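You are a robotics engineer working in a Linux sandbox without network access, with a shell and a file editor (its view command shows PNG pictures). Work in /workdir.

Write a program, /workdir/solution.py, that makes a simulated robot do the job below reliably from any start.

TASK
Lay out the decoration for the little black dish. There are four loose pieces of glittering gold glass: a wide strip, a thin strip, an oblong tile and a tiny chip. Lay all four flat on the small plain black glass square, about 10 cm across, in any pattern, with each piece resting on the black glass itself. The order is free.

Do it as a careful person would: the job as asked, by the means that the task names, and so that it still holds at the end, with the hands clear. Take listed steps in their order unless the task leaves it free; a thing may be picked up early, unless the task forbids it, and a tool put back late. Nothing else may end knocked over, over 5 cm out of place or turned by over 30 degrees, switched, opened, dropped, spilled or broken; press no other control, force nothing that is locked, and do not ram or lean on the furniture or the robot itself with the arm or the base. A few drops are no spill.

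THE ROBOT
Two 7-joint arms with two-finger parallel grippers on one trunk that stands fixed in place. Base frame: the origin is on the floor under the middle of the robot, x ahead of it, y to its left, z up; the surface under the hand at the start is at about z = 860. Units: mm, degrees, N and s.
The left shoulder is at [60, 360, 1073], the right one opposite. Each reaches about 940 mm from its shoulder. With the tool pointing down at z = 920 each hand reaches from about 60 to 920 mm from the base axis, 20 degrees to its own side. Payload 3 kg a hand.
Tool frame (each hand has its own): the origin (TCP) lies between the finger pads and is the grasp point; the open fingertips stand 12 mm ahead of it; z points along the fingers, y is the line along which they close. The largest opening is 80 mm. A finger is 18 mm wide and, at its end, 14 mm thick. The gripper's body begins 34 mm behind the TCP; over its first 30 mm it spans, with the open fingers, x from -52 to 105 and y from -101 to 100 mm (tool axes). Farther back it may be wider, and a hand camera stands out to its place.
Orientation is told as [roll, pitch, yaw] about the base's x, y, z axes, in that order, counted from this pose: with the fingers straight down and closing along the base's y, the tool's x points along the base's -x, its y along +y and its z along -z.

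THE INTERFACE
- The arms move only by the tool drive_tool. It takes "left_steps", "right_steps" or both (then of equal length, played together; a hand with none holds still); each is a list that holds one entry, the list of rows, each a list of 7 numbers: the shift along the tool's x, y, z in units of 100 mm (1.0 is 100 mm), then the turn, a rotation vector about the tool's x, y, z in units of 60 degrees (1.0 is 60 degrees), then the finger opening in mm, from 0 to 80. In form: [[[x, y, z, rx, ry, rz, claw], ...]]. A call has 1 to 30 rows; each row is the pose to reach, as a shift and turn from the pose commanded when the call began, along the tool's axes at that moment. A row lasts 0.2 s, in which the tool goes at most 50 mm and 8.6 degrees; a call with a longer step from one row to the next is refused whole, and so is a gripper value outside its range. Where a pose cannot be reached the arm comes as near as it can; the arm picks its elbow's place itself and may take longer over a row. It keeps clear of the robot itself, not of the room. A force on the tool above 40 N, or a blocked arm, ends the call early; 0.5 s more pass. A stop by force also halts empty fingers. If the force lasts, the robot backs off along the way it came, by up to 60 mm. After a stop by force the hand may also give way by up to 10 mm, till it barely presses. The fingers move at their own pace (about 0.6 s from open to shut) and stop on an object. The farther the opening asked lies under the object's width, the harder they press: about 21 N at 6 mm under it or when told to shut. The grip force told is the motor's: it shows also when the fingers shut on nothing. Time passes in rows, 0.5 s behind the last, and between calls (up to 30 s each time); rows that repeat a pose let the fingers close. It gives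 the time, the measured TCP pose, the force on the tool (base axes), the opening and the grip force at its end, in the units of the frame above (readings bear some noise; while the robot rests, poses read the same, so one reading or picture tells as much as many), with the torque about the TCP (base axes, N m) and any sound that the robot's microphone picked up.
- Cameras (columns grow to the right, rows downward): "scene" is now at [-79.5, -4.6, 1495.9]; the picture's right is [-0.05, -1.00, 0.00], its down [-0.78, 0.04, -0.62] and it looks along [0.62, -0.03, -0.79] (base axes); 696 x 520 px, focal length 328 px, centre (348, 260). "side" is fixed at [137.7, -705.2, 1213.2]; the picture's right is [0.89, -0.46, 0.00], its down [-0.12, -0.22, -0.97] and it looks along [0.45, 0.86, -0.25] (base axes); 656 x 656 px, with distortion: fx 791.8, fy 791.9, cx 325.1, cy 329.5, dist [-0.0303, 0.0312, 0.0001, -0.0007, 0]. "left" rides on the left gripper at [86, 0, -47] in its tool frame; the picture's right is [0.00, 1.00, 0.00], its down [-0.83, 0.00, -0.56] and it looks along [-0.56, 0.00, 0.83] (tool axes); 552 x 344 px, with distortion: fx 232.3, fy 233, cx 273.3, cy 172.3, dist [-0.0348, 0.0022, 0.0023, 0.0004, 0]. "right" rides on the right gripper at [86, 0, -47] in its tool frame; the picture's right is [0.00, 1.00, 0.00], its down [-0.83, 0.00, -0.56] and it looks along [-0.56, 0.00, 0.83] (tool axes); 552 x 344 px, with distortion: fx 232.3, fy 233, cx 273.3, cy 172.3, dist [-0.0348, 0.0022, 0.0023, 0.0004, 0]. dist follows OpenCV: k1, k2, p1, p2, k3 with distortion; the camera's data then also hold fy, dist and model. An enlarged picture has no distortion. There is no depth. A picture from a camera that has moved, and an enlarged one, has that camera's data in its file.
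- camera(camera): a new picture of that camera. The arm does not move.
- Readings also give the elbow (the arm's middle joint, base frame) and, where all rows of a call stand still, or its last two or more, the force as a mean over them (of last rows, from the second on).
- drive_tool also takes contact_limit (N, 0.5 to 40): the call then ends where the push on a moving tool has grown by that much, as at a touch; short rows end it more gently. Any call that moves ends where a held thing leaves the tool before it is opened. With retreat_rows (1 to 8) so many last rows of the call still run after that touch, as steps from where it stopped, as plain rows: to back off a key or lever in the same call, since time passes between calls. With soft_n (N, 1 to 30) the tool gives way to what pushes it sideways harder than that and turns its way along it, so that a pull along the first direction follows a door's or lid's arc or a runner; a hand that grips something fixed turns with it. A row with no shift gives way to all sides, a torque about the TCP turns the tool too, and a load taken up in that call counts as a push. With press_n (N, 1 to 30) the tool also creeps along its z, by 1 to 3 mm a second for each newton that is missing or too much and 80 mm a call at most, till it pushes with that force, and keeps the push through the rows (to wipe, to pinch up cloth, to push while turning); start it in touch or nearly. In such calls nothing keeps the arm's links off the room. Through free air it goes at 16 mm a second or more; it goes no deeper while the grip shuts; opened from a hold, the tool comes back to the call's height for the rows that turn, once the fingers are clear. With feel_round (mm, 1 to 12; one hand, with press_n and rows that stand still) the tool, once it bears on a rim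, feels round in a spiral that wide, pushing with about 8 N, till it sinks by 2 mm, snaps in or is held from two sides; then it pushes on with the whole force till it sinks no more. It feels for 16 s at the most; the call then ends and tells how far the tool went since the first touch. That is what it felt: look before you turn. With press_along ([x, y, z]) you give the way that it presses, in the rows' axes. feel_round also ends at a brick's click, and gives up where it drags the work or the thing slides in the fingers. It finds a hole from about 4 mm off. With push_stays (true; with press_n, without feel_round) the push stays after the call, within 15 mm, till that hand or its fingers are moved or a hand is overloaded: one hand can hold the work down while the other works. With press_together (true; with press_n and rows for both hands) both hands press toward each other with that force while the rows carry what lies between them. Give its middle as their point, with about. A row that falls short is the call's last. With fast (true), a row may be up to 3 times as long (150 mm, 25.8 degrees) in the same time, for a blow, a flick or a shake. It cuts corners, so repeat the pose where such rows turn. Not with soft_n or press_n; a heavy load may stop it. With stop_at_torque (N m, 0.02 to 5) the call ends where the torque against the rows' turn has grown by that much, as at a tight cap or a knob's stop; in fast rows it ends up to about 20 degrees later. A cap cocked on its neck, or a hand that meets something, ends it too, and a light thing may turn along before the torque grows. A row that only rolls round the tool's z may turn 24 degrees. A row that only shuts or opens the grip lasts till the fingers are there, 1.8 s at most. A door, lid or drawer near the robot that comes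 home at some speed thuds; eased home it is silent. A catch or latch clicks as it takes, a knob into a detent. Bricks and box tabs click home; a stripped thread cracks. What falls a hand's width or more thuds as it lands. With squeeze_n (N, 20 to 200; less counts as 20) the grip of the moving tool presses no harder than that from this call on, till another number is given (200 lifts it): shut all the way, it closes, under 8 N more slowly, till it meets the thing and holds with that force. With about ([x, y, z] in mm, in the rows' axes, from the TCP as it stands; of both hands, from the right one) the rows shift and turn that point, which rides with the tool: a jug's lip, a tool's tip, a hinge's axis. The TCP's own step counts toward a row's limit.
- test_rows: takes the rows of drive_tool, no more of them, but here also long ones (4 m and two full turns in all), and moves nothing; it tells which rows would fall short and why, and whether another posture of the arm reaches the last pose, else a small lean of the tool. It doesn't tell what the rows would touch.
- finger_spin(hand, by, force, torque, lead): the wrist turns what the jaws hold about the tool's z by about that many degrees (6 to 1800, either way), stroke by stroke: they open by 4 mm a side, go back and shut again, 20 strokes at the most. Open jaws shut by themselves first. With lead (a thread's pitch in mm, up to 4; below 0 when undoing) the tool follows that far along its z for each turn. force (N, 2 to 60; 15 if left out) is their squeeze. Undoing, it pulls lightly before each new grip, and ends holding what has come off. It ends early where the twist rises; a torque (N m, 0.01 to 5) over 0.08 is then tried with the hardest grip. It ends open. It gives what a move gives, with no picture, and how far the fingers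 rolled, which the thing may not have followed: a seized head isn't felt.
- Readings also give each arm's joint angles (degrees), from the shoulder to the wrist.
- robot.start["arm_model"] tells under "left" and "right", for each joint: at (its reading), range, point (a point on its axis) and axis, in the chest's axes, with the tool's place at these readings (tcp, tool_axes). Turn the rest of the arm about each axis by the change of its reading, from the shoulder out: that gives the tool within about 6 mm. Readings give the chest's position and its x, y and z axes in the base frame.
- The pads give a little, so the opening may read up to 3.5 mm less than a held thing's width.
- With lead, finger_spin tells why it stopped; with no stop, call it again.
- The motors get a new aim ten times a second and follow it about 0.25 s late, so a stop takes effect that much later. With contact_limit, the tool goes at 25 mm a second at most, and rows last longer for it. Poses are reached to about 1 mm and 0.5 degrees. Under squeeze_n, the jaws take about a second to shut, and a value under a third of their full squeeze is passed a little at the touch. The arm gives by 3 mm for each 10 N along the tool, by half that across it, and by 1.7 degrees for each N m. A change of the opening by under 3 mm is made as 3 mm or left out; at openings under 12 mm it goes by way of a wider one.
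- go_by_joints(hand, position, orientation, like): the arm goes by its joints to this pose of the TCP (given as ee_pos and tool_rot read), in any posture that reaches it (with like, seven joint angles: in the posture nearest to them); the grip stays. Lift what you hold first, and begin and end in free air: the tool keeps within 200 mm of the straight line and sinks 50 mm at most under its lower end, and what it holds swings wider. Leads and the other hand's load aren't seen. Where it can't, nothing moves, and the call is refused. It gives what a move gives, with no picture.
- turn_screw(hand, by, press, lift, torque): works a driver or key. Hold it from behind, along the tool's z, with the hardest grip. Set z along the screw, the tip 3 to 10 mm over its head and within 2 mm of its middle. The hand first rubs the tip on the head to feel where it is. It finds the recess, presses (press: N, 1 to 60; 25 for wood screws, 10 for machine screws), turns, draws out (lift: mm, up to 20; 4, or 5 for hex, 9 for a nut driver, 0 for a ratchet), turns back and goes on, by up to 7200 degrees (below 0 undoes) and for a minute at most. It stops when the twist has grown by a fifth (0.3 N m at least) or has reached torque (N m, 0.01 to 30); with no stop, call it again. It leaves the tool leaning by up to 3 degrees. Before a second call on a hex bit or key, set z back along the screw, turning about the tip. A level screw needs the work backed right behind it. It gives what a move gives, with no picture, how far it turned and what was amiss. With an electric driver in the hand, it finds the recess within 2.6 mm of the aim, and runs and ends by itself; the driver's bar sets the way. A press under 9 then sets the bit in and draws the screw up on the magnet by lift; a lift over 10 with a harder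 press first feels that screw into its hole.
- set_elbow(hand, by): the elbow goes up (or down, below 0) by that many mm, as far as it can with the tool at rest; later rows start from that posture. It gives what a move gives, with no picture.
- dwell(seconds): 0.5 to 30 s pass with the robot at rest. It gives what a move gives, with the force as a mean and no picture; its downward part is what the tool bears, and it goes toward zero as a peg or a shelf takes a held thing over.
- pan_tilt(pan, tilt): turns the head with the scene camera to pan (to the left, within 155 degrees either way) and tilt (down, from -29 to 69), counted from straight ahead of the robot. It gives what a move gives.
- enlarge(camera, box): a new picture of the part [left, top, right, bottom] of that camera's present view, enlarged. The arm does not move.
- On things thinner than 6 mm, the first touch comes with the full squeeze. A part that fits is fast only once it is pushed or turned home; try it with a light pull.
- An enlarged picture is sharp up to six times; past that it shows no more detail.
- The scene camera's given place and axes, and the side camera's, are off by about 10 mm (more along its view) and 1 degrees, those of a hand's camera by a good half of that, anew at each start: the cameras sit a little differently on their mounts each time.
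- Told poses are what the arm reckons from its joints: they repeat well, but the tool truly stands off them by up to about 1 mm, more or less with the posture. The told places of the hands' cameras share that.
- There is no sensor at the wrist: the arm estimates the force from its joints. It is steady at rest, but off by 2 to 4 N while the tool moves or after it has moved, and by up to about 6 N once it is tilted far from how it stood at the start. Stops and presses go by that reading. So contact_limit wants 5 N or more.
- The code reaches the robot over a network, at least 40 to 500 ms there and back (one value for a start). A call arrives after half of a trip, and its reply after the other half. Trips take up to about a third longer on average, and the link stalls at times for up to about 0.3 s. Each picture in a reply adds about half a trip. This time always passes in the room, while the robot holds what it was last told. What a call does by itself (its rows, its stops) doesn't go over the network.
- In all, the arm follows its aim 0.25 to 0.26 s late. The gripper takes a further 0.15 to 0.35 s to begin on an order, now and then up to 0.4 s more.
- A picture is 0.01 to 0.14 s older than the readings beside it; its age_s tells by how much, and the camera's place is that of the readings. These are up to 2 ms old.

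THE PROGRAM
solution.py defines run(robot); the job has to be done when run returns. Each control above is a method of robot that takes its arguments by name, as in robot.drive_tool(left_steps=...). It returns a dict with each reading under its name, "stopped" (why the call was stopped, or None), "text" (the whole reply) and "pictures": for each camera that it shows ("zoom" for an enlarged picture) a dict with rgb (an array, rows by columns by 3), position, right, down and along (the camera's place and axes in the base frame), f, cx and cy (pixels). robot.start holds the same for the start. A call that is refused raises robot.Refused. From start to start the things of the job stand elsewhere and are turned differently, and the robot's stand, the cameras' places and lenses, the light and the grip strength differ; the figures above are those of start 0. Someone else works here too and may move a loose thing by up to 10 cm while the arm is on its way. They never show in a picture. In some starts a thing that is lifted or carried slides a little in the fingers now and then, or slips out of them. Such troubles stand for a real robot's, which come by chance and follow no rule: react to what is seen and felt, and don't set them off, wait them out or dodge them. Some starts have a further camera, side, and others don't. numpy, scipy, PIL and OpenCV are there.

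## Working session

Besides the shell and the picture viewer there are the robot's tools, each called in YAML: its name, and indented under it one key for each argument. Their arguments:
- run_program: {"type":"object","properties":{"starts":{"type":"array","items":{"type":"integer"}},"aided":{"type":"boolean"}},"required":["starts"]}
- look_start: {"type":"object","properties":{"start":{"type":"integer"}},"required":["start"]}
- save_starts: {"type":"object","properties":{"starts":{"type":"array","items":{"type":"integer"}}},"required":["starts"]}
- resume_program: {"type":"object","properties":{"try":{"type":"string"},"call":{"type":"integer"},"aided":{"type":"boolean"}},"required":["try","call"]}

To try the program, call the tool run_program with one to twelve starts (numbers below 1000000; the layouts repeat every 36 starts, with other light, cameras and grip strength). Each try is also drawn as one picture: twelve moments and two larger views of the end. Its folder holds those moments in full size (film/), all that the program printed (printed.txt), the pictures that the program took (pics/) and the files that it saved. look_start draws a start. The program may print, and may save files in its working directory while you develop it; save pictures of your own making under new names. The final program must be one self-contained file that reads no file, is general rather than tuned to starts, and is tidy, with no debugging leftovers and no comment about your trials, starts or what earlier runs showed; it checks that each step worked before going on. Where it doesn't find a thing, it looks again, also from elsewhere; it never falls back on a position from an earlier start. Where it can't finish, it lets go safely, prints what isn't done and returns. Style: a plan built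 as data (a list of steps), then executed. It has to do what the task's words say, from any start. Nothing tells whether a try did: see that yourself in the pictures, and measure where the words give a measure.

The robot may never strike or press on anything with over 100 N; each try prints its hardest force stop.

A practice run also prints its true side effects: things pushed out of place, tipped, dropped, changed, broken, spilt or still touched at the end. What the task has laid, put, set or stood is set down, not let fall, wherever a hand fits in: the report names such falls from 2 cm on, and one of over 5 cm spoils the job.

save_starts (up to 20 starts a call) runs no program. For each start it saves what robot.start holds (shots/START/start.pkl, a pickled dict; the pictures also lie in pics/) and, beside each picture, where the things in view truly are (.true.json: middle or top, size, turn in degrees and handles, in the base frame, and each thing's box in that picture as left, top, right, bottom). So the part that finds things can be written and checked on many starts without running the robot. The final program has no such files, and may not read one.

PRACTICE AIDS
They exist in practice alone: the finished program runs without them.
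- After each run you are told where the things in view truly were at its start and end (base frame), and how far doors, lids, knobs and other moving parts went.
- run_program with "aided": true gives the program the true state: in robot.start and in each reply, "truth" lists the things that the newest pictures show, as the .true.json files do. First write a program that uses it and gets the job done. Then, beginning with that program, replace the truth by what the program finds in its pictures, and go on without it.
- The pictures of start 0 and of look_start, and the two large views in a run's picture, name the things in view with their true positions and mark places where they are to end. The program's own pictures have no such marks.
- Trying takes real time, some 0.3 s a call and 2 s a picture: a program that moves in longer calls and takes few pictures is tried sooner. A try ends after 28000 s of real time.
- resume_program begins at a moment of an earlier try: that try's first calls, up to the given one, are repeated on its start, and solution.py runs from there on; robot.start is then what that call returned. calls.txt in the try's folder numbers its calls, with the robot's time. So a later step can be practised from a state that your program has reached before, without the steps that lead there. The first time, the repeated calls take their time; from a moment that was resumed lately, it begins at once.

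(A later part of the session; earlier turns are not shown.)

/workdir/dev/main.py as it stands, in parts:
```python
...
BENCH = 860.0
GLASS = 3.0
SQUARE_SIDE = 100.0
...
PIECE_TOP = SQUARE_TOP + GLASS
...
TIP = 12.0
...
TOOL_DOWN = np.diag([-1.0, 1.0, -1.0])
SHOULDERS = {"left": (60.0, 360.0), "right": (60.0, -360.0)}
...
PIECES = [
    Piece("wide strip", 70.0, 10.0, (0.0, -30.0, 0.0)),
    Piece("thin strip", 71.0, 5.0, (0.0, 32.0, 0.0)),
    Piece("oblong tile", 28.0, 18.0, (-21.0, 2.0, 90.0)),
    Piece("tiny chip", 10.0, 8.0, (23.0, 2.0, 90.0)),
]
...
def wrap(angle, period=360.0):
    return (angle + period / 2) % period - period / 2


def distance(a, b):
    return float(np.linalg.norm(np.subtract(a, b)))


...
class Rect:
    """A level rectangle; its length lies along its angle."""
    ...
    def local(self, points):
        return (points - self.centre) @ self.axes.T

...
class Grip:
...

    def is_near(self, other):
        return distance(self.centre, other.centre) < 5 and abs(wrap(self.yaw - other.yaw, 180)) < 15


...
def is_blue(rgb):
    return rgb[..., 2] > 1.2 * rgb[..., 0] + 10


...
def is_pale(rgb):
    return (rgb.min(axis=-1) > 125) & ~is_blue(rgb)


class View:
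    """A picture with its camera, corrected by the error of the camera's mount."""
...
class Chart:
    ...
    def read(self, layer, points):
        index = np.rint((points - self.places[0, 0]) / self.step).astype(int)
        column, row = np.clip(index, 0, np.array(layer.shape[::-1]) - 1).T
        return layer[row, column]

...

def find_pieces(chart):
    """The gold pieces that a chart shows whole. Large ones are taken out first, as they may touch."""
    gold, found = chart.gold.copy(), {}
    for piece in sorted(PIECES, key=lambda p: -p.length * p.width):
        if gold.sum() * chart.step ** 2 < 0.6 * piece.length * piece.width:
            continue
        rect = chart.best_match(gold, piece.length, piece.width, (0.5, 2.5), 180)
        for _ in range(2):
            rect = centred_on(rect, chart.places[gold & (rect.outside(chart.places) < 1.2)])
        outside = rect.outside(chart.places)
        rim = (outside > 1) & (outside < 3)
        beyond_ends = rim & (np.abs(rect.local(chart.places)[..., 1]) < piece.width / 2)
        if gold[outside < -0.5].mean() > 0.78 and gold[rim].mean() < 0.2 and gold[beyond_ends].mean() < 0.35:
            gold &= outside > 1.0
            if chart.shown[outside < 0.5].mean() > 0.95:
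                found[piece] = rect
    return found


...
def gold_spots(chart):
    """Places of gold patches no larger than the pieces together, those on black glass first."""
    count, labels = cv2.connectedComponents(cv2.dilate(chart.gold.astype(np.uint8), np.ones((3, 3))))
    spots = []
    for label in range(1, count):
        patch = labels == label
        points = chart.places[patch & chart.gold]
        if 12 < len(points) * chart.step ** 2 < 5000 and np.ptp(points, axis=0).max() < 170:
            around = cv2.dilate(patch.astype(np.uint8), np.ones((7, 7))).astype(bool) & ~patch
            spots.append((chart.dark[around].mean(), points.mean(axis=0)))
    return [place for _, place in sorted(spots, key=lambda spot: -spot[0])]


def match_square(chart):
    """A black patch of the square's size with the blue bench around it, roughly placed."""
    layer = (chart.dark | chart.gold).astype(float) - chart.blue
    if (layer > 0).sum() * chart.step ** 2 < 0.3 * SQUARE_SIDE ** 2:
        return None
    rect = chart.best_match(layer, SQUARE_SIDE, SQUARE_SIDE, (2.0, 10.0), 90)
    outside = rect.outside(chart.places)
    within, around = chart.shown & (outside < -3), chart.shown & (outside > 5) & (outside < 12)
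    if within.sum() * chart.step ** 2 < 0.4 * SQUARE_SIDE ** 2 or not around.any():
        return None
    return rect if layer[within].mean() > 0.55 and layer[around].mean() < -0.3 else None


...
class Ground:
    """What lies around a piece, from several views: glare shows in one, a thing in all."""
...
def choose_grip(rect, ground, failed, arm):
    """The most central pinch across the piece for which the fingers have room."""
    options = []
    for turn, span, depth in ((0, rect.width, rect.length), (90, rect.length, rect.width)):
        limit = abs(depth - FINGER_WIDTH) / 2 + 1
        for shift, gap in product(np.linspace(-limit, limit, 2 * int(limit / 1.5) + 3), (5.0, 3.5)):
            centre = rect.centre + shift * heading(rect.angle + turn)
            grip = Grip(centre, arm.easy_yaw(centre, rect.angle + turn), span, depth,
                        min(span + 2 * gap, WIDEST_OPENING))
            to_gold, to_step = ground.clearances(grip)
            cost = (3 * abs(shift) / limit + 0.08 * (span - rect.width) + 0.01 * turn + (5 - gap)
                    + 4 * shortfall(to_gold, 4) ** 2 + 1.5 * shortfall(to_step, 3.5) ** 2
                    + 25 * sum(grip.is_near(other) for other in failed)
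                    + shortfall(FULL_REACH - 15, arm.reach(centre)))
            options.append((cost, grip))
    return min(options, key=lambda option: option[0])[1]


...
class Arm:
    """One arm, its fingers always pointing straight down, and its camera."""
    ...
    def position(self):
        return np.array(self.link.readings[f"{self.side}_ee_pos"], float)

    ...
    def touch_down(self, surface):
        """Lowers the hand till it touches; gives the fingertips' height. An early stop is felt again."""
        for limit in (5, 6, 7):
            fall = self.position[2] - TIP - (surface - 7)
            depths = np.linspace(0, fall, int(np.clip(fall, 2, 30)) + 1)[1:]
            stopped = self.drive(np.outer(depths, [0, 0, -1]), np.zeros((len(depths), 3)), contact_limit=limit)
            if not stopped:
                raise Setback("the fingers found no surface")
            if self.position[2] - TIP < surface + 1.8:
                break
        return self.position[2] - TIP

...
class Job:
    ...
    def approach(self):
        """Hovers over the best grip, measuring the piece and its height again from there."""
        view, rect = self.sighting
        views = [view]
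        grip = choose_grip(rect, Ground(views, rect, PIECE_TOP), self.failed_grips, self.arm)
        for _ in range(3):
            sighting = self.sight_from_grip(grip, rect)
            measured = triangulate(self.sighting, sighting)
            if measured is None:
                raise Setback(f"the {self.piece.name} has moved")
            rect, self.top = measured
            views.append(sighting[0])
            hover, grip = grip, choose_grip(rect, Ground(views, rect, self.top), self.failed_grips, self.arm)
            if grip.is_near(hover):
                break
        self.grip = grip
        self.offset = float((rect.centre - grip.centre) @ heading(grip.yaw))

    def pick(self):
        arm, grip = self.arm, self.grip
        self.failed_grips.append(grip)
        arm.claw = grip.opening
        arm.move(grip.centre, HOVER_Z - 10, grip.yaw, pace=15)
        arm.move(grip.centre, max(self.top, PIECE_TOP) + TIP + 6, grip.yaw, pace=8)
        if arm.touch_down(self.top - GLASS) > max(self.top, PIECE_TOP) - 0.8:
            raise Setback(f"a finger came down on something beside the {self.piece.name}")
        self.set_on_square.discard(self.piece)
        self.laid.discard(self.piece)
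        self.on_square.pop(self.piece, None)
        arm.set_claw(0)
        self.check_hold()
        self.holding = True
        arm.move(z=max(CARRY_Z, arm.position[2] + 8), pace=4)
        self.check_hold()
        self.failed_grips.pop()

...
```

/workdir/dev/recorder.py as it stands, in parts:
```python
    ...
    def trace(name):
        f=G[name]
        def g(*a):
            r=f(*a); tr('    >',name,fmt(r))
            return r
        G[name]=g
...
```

View /workdir/view/a.png

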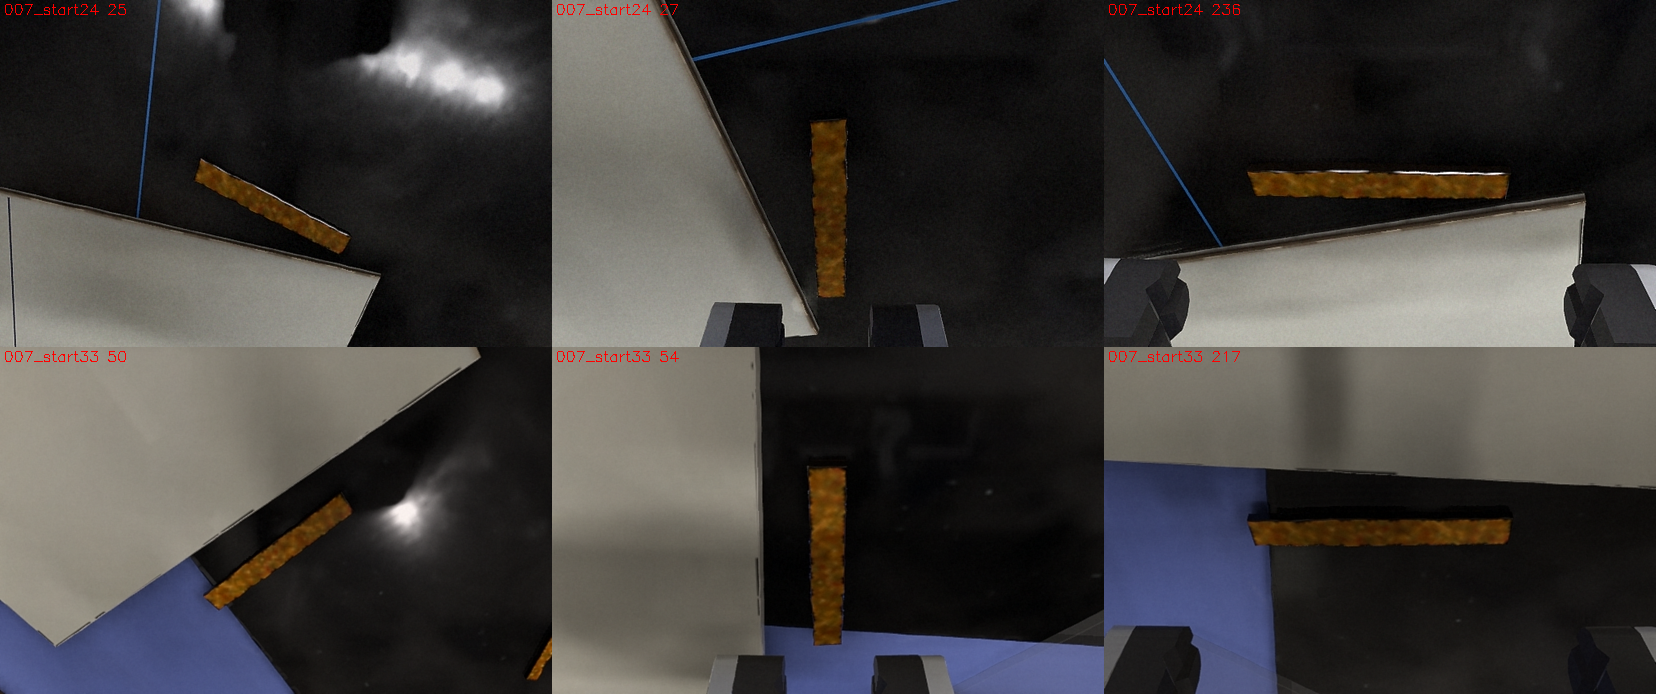

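```bash
cd /workdir && sed -n 1,95p runs/007_start33/trace.txt | grep -v "F=.*| $" | cut -c1-150 | sed -n 8,80p; python3 - <<'E'
import pickle,cv2,numpy as np,glob
# brightness statistics of hand pictures
for r in sorted(glob.glob('/workdir/runs/00[67]_*')):
    L=pickle.load(open(r+'/log.pkl','rb'))['log']
    out=[]
    for c,a,rep in L:
        if c=='enlarge' and a['camera']!='scene':
            im=cv2.blur(rep['pictures']['zoom']['rgb'],(7,7)).astype(int); m=(im[...,2]<1.2*im[...,0]+10)&(im[...,0]-im[...,2]<0.3*im[...,0]+12)
            out.append(im.min(-1)[m])
    v=np.concatenate(out); h,_=np.histogram(v,np.arange(0,170,10)); print(r[-11:],(1000*h/len(v)).astype(int))
E
```

```text
      TRUTH long clear glass sheet ([809.0, 7.0, 864.0], 53.0, 1)
  3 pan_tilt {'pan': 0.0, 'tilt': 46.0}
  4 camera {'camera': 'scene'}
  5 pan_tilt {'pan': 0.0, 'tilt': 46.0}
  6 camera {'camera': 'scene'}
    > gold_spots ([614.43 -68.02], [ 700.69 -172.44], [797.53 354.36])
  8 enlarge {'camera': 'left', 'box': [100, 2, 447, 239]}
    > gold_spots ([615.93 -73.24], [ 700.04 -181.17])
  10 enlarge {'camera': 'left', 'box': [159, 0, 408, 222]}
    > measure_square R([317.3 -18.6],10.4)
    > solve_mount ([ 0.01  1.41 -2.43  0.05 -0.11 -0.07], R([317.4 -19.6],10.5), 0.06)
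  12 enlarge {'camera': 'left', 'box': [115, 0, 450, 263]}
    > measure_square R([319.7 -18.3],10.5)
    > solve_mount ([ 1.18  2.76 -0.86  0.04 -0.08 -0.09], R([319.5 -20.4],10.5), 0.07)
      TRUTH black glass square ([318.0, -95.0, 861.0], -168.0, 0)
  14 enlarge {'camera': 'left', 'box': [105, 0, 508, 282]}
    > measure_square R([318.6 -95.7],12.0)
  16 enlarge {'camera': 'left', 'box': [99, 0, 511, 280]}
    > measure_square R([318.5 -95.4],12.0)
    > solve_mount ([ 72.63 -30.99  60.18 -18.34 -18.14  11.55], R([344.7 -48.7],-10.6), 12.77)
setback (lay the wide strip): the views of the square do not agree
  20 enlarge {'camera': 'right', 'box': [101, 2, 447, 239]}
    > gold_spots ([618.1  -64.22], [ 870.49 -212.95], [ 714.97 -173.11])
  23 enlarge {'camera': 'left', 'box': [154, 0, 409, 225]}
    > measure_square R([315.7 -94. ],12.0)
    > solve_mount ([-0.    1.44 -2.5   0.12 -0.14 -0.09], R([315.6 -94.9],12.0), 0.06)
  25 enlarge {'camera': 'left', 'box': [105, 0, 440, 265]}
    > measure_square R([318.2 -93.2],11.9)
    > solve_mount ([ 0.64  3.07 -1.09  0.09  0.   -0.02], R([318.  -95.5],11.9), 0.07)
  27 enlarge {'camera': 'left', 'box': [88, 0, 499, 285]}
    > measure_square R([318.2 -95.5],12.0)
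    > solve_mount ([ 0.19  3.09 -0.72  0.12  0.16 -0.13], R([318.  -95.5],12.1), 0.07)
  30 enlarge {'camera': 'left', 'box': [145, 0, 457, 254]}
    > measure_square R([318.2 -95.6],12.2)
    > solve_mount ([ 0.14  3.04 -0.72  0.1   0.22 -0.26], R([318.1 -95.5],12.3), 0.07)
  33 enlarge {'camera': 'left', 'box': [145, 14, 398, 206]}
    > find_pieces {oblong tile:R([613.5 -62.9],58.3), thin strip:R([626.6 -84.6],45.0), tiny chip:R([613.5 -83.4],168.0)}
  36 enlarge {'camera': 'right', 'box': [143, 0, 403, 225]}
    > measure_square R([317.5 -88.4],12.1)
    > solve_mount ([ 0.   -0.49  0.73  0.05 -0.17 -0.11], R([317.9 -89.4],12.1), 0.04)
  38 enlarge {'camera': 'right', 'box': [89, 0, 417, 261]}
    > measure_square R([322.5 -93.2],12.2)
    > solve_mount ([-2.35 -3.87 -1.79  0.15 -0.16 -0.05], R([317.6 -94.4],12.1), 0.07)
  40 enlarge {'camera': 'right', 'box': [65, 0, 479, 295]}
    > measure_square R([317.7 -94.9],12.1)
    > solve_mount ([-1.47 -2.95 -1.13  0.4  -0.49  0.22], R([317.8 -94.5],11.7), 0.12)
  43 enlarge {'camera': 'right', 'box': [124, 0, 457, 270]}
    > measure_square R([317.9 -94.4],11.8)
    > solve_mount ([-1.45 -3.06 -1.2   0.36 -0.47  0.12], R([317.8 -94.4],11.8), 0.14)
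  46 enlarge {'camera': 'right', 'box': [115, 95, 332, 242]}
    > find_pieces {}
  48 enlarge {'camera': 'right', 'box': [148, 23, 402, 213]}
    > find_pieces {wide strip:R([ 714.8 -179.3],3.0)}
  50 enlarge {'camera': 'right', 'box': [173, 24, 382, 191]}
    > find_pieces {wide strip:R([ 715.2 -179.1],3.0)}
    > choose_grip G([ 705.2 -179.7],3.0,span 10.0,open 20.0)
  52 enlarge {'camera': 'right', 'box': [197, 120, 356, 289]}
    > find_pieces {wide strip:R([ 715.1 -179.6],3.0)}
    > triangulate (R([ 715.  -179.6],3.0), 866.12)
006_start17 [ 45 204 316 190  79  23  11   6   5   4   3   3   3   3   6  13]
006_start28 [ 42 257 335 156  56  13   8   6   5   4   5   5   6   6   8  14]
006_start29 [ 69 296 327 143  36  16  12   6   4   4   5   3   3   5  15  19]
006_start35 [  9  89 249 237 116  61  37  19  13  16  18  18  13  11   4   6]
/006_start4 [ 40 224 287 118  50  17  11   8   7  12  13  14  15  21  46  61]
/006_start9 [ 51 272 372 169  54  20   8   5   3   3   2   4   3   4   4   4]
007_start13 [ 23 117 260 260 137  64  23  12  10   5   4   3   3   3   3   3]
/007_start2 [ 83 295 322 137  55  20   8   7   6   5   3   2   2   3   4  10]
007_start23 [ 80 329 268 129  54  30  27  18  15  21  12   2   1   1   3   0]
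007_start24 [ 53 304 254  86  30  12   9   7   6   8  27  30  32  39  40  29]
/007_start3 [ 55 232 340 170  47  16   6   4   3   3   4   5  13  23  38  20]
007_start31 [ 33 190 384 229  76  22   7   4   2   2   2   2   1   1   1   2]
007_start32 [ 69 286 308 131  57  22  10   8   7   5   4   5   5   6   8  13]
007_start33 [112 214 185  82  46  21   9  24  28  29  54  71  69  33   4   3]
007_start35 [ 10  90 248 246 106  60  31  17  15  18  16  20  17  13  21  11]
/007_start5 [ 19 138 264 269 163  54  21   8   6   4   3   2   2   2   1   1]
/007_start6 [ 17 102 219 257 164  72  39  14   7   5   4   4   3   3   3   5]
/007_start7 [ 64 288 335 167  45  18  11   7   5   5   3   3   3   6   5   8]
```

```bash
cd /workdir && python3 - <<'E'
s=open('dev/main.py').read()
def rep(a,b,n=1):
    global s
    assert s.count(a)==n,(a,s.count(a))
    s=s.replace(a,b)
rep("(rgb.min(axis=-1) > 125) & ~is_blue(rgb)","(rgb.min(axis=-1) > 62) & ~is_blue(rgb)")
rep('''def find_pieces(chart):''','''def mean_of(layer, where):
    return layer[where].mean() if where.any() else 0.0


def find_pieces(chart):''')
rep('''        if gold[outside < -0.5].mean() > 0.78 and gold[rim].mean() < 0.2 and gold[beyond_ends].mean() < 0.35:
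            gold &= outside > 1.0
            if chart.shown[outside < 0.5].mean() > 0.95:
                found[piece] = rect
''','''        if mean_of(gold, outside < -0.5) > 0.78 and mean_of(gold, rim) < 0.2 and mean_of(gold, beyond_ends) < 0.35:
            gold &= outside > 1.0
            if np.count_nonzero(chart.shown & (outside < 0)) * chart.step ** 2 > 0.92 * piece.length * piece.width:
                found[piece] = rect
''')
rep("spots.append((chart.dark[around].mean(), points.mean(axis=0)))","spots.append((mean_of(chart.dark, around), points.mean(axis=0)))")
rep('''    if within.sum() * chart.step ** 2 < 0.4 * SQUARE_SIDE ** 2 or not around.any():
        return None
    return rect if layer[within].mean() > 0.55 and layer[around].mean() < -0.3 else None
''','''    if within.sum() * chart.step ** 2 < 0.4 * SQUARE_SIDE ** 2:
        return None
    return rect if mean_of(layer, within) > 0.55 and mean_of(layer, around) < -0.3 else None
''')
rep('''    def is_near(self, other):
        return distance(self.centre, other.centre) < 5 and abs(wrap(self.yaw - other.yaw, 180)) < 15
''','''    def is_near(self, other, within):
        return distance(self.centre, other.centre) < within and abs(wrap(self.yaw - other.yaw, 180)) < 15
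''')
rep("+ 25 * sum(grip.is_near(other) for other in failed)","+ sum(7 * grip.is_near(other, 70) + 15 * grip.is_near(other, 12) for other in failed)")
rep("if grip.is_near(hover):","if grip.is_near(hover, 5):")
rep('''        for limit in (5, 6, 7):
            fall = self.position[2] - TIP - (surface - 7)
''','''        for limit in (5, 6, 7):
            start = self.position[2]
            fall = start - TIP - (surface - 7)
''')
rep("if self.position[2] - TIP < surface + 1.8:","if self.position[2] - TIP < surface + 1.8 or start - self.position[2] < 0.5:")
rep('''        if arm.touch_down(self.top - GLASS) > max(self.top, PIECE_TOP) - 0.8:
''','''        layers = max(2, round((self.top - BENCH) / GLASS))
        if arm.touch_down(self.top - GLASS) > BENCH + layers * GLASS - 1:
''')
open('dev/main.py','w').write(s)
E
cat > dev/offline4.py <<'E'
import sys,pickle,re; sys.path.insert(0,'dev')
from main import *
class A:
    def __init__(s,side): s.shoulder=np.array(SHOULDERS[side])
    reach=Arm.reach; bearing=Arm.bearing; easy_yaw=Arm.easy_yaw
for run in sys.argv[1:]:
    L=pickle.load(open(f'runs/{run}/log.pkl','rb'))['log']
    txt=open(f'runs/{run}/trace.txt').read().splitlines()
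    mounts={}; views=[]; k=0
    for i,l in enumerate(txt):
        m=re.match(r"  (\d+) (enlarge|camera) \{'camera': '(left|right)'",l)
        if m:
            n,cam=int(m[1]),m[3]; pic=list(L[n-1][2]['pictures'].values())[0]
            d=[x[2] for x in L[:n] if x[0]=='drive_tool'][-1]
            axes=Rotation.from_euler('xyz',d[cam+'_tool_rot'],degrees=True).as_matrix()@TOOL_DOWN
            views.append(View(pic,mounts.get(cam,np.zeros(6)),(np.array(d[cam+'_ee_pos']),axes,d[cam+'_opening'])))
        if 'solve_mount' in l: mounts[cam]=np.array(re.search(r'\(\[(.*?)\]',l)[1].split(),float)
        if 'triangulate (R' in l and 'choose_grip' in txt[i+1] and k<4:
            m=re.search(r'R\(\[(.*?)\],(.*?)\), (.*?)\)',l); span=float(re.search(r'span (.*?),',txt[i+1])[1])
            p=next(p for p in PIECES if span in (p.width,)) if span!=70 else PIECES[0]
            if 'TOUCH' not in ''.join(txt[i:i+8]): continue
            rect=Rect(np.array(m[1].split(),float),float(m[2]),p.length,p.width); k+=1
            gs=[choose_grip(rect,Ground(v,rect,866),[],A(cam)) for v in ([views[-2]],views[-2:])]
            print(run,p.name,[(round(float(rect.local(g.centre)[0]),1),g.span,g.opening) for g in gs])
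E
python3 dev/offline4.py 007_start24 007_start33 007_start35 006_start4 006_start28 006_start29 007_start13 007_start6 007_start23
```

```text
007_start24 wide strip [(-27.0, 10.0, 17.0), (-27.0, 10.0, 17.0)]
007_start24 wide strip [(-27.0, 10.0, 17.0), (-27.0, 10.0, 17.0)]
007_start24 wide strip [(-27.0, 10.0, 17.0), (-27.0, 10.0, 17.0)]
007_start24 wide strip [(-27.0, 10.0, 17.0), (-27.0, 10.0, 17.0)]
007_start33 wide strip [(0.0, 70.0, 80.0), (0.0, 70.0, 80.0)]
007_start33 wide strip [(0.0, 70.0, 80.0), (0.0, 70.0, 80.0)]
007_start33 wide strip [(0.0, 70.0, 80.0), (0.0, 70.0, 80.0)]
007_start33 thin strip [(-26.1, 5.0, 15.0), (-26.1, 5.0, 15.0)]
007_start35 wide strip [(-1.4, 10.0, 17.0), (-1.4, 10.0, 17.0)]
007_start35 thin strip [(-27.5, 5.0, 15.0), (-27.5, 5.0, 15.0)]
007_start35 oblong tile [(0.0, 18.0, 28.0), (0.0, 18.0, 28.0)]
007_start35 tiny chip [(0.0, 8.0, 18.0), (0.0, 8.0, 18.0)]
006_start4 wide strip [(0.0, 10.0, 20.0), (0.0, 10.0, 20.0)]
006_start4 thin strip [(-27.5, 5.0, 15.0), (-27.5, 5.0, 15.0)]
006_start4 oblong tile [(1.2, 18.0, 28.0), (1.2, 18.0, 28.0)]
006_start4 tiny chip [(0.0, 8.0, 18.0), (0.0, 8.0, 18.0)]
006_start28 wide strip [(0.0, 10.0, 20.0), (0.0, 10.0, 20.0)]
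006_start28 thin strip [(-27.5, 5.0, 15.0), (-27.5, 5.0, 15.0)]
006_start28 oblong tile [(0.0, 18.0, 28.0), (0.0, 18.0, 28.0)]
006_start28 tiny chip [(0.0, 8.0, 18.0), (0.0, 8.0, 18.0)]
006_start29 wide strip [(-11.4, 10.0, 20.0), (-11.4, 10.0, 20.0)]
006_start29 thin strip [(0.0, 71.0, 80.0), (-26.1, 5.0, 15.0)]
006_start29 oblong tile [(1.2, 18.0, 28.0), (1.2, 18.0, 28.0)]
006_start29 tiny chip [(0.0, 8.0, 18.0), (0.0, 8.0, 18.0)]
007_start13 wide strip [(0.0, 10.0, 20.0), (0.0, 10.0, 20.0)]
007_start13 thin strip [(-27.5, 5.0, 15.0), (-27.5, 5.0, 15.0)]
007_start13 oblong tile [(0.0, 18.0, 28.0), (1.2, 18.0, 28.0)]
007_start13 tiny chip [(0.0, 8.0, 18.0), (0.0, 8.0, 18.0)]
007_start6 wide strip [(0.0, 10.0, 20.0), (0.0, 10.0, 20.0)]
007_start6 thin strip [(0.0, 71.0, 80.0), (-27.5, 5.0, 15.0)]
007_start6 oblong tile [(1.2, 18.0, 28.0), (1.2, 18.0, 28.0)]
007_start6 tiny chip [(0.0, 8.0, 18.0), (0.0, 8.0, 18.0)]
007_start23 wide strip [(0.0, 10.0, 20.0), (0.0, 10.0, 20.0)]
007_start23 thin strip [(-27.5, 5.0, 15.0), (-27.5, 5.0, 15.0)]
007_start23 oblong tile [(1.2, 18.0, 28.0), (1.2, 18.0, 28.0)]
007_start23 tiny chip [(0.0, 8.0, 18.0), (0.0, 8.0, 18.0)]
```

```bash
cd /workdir && python3 - <<'E'
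s=open('dev/main.py').read()
def rep(a,b,n=1):
    global s
    assert s.count(a)==n,(a,s.count(a))
    s=s.replace(a,b)
rep("0.08 * (span - rect.width) + 0.01 * turn + (5 - gap)","0.06 * (span - rect.width) + 0.01 * turn + 1.5 * (5 - gap)")
open('dev/main.py','w').write(s)
E
python3 dev/offline4.py 007_start24 007_start35 006_start29 007_start6; cat dev/main.py dev/recorder.py > solution.py
```

```text
007_start24 wide strip [(-0.0, 70.0, 80.0), (-27.0, 10.0, 17.0)]
007_start24 wide strip [(-27.0, 10.0, 17.0), (-27.0, 10.0, 17.0)]
007_start24 wide strip [(-27.0, 10.0, 17.0), (-27.0, 10.0, 17.0)]
007_start24 wide strip [(-27.0, 10.0, 17.0), (-27.0, 10.0, 17.0)]
007_start35 wide strip [(-1.4, 10.0, 17.0), (-1.4, 10.0, 17.0)]
007_start35 thin strip [(-27.5, 5.0, 15.0), (-27.5, 5.0, 15.0)]
007_start35 oblong tile [(0.0, 18.0, 28.0), (0.0, 18.0, 28.0)]
007_start35 tiny chip [(0.0, 8.0, 18.0), (0.0, 8.0, 18.0)]
006_start29 wide strip [(-11.4, 10.0, 20.0), (-11.4, 10.0, 20.0)]
006_start29 thin strip [(0.0, 71.0, 80.0), (-26.1, 5.0, 15.0)]
006_start29 oblong tile [(1.2, 18.0, 28.0), (1.2, 18.0, 28.0)]
006_start29 tiny chip [(0.0, 8.0, 18.0), (0.0, 8.0, 18.0)]
007_start6 wide strip [(0.0, 10.0, 20.0), (0.0, 10.0, 20.0)]
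007_start6 thin strip [(0.0, 71.0, 80.0), (-27.5, 5.0, 15.0)]
007_start6 oblong tile [(1.2, 18.0, 28.0), (1.2, 18.0, 28.0)]
007_start6 tiny chip [(0.0, 8.0, 18.0), (0.0, 8.0, 18.0)]
```

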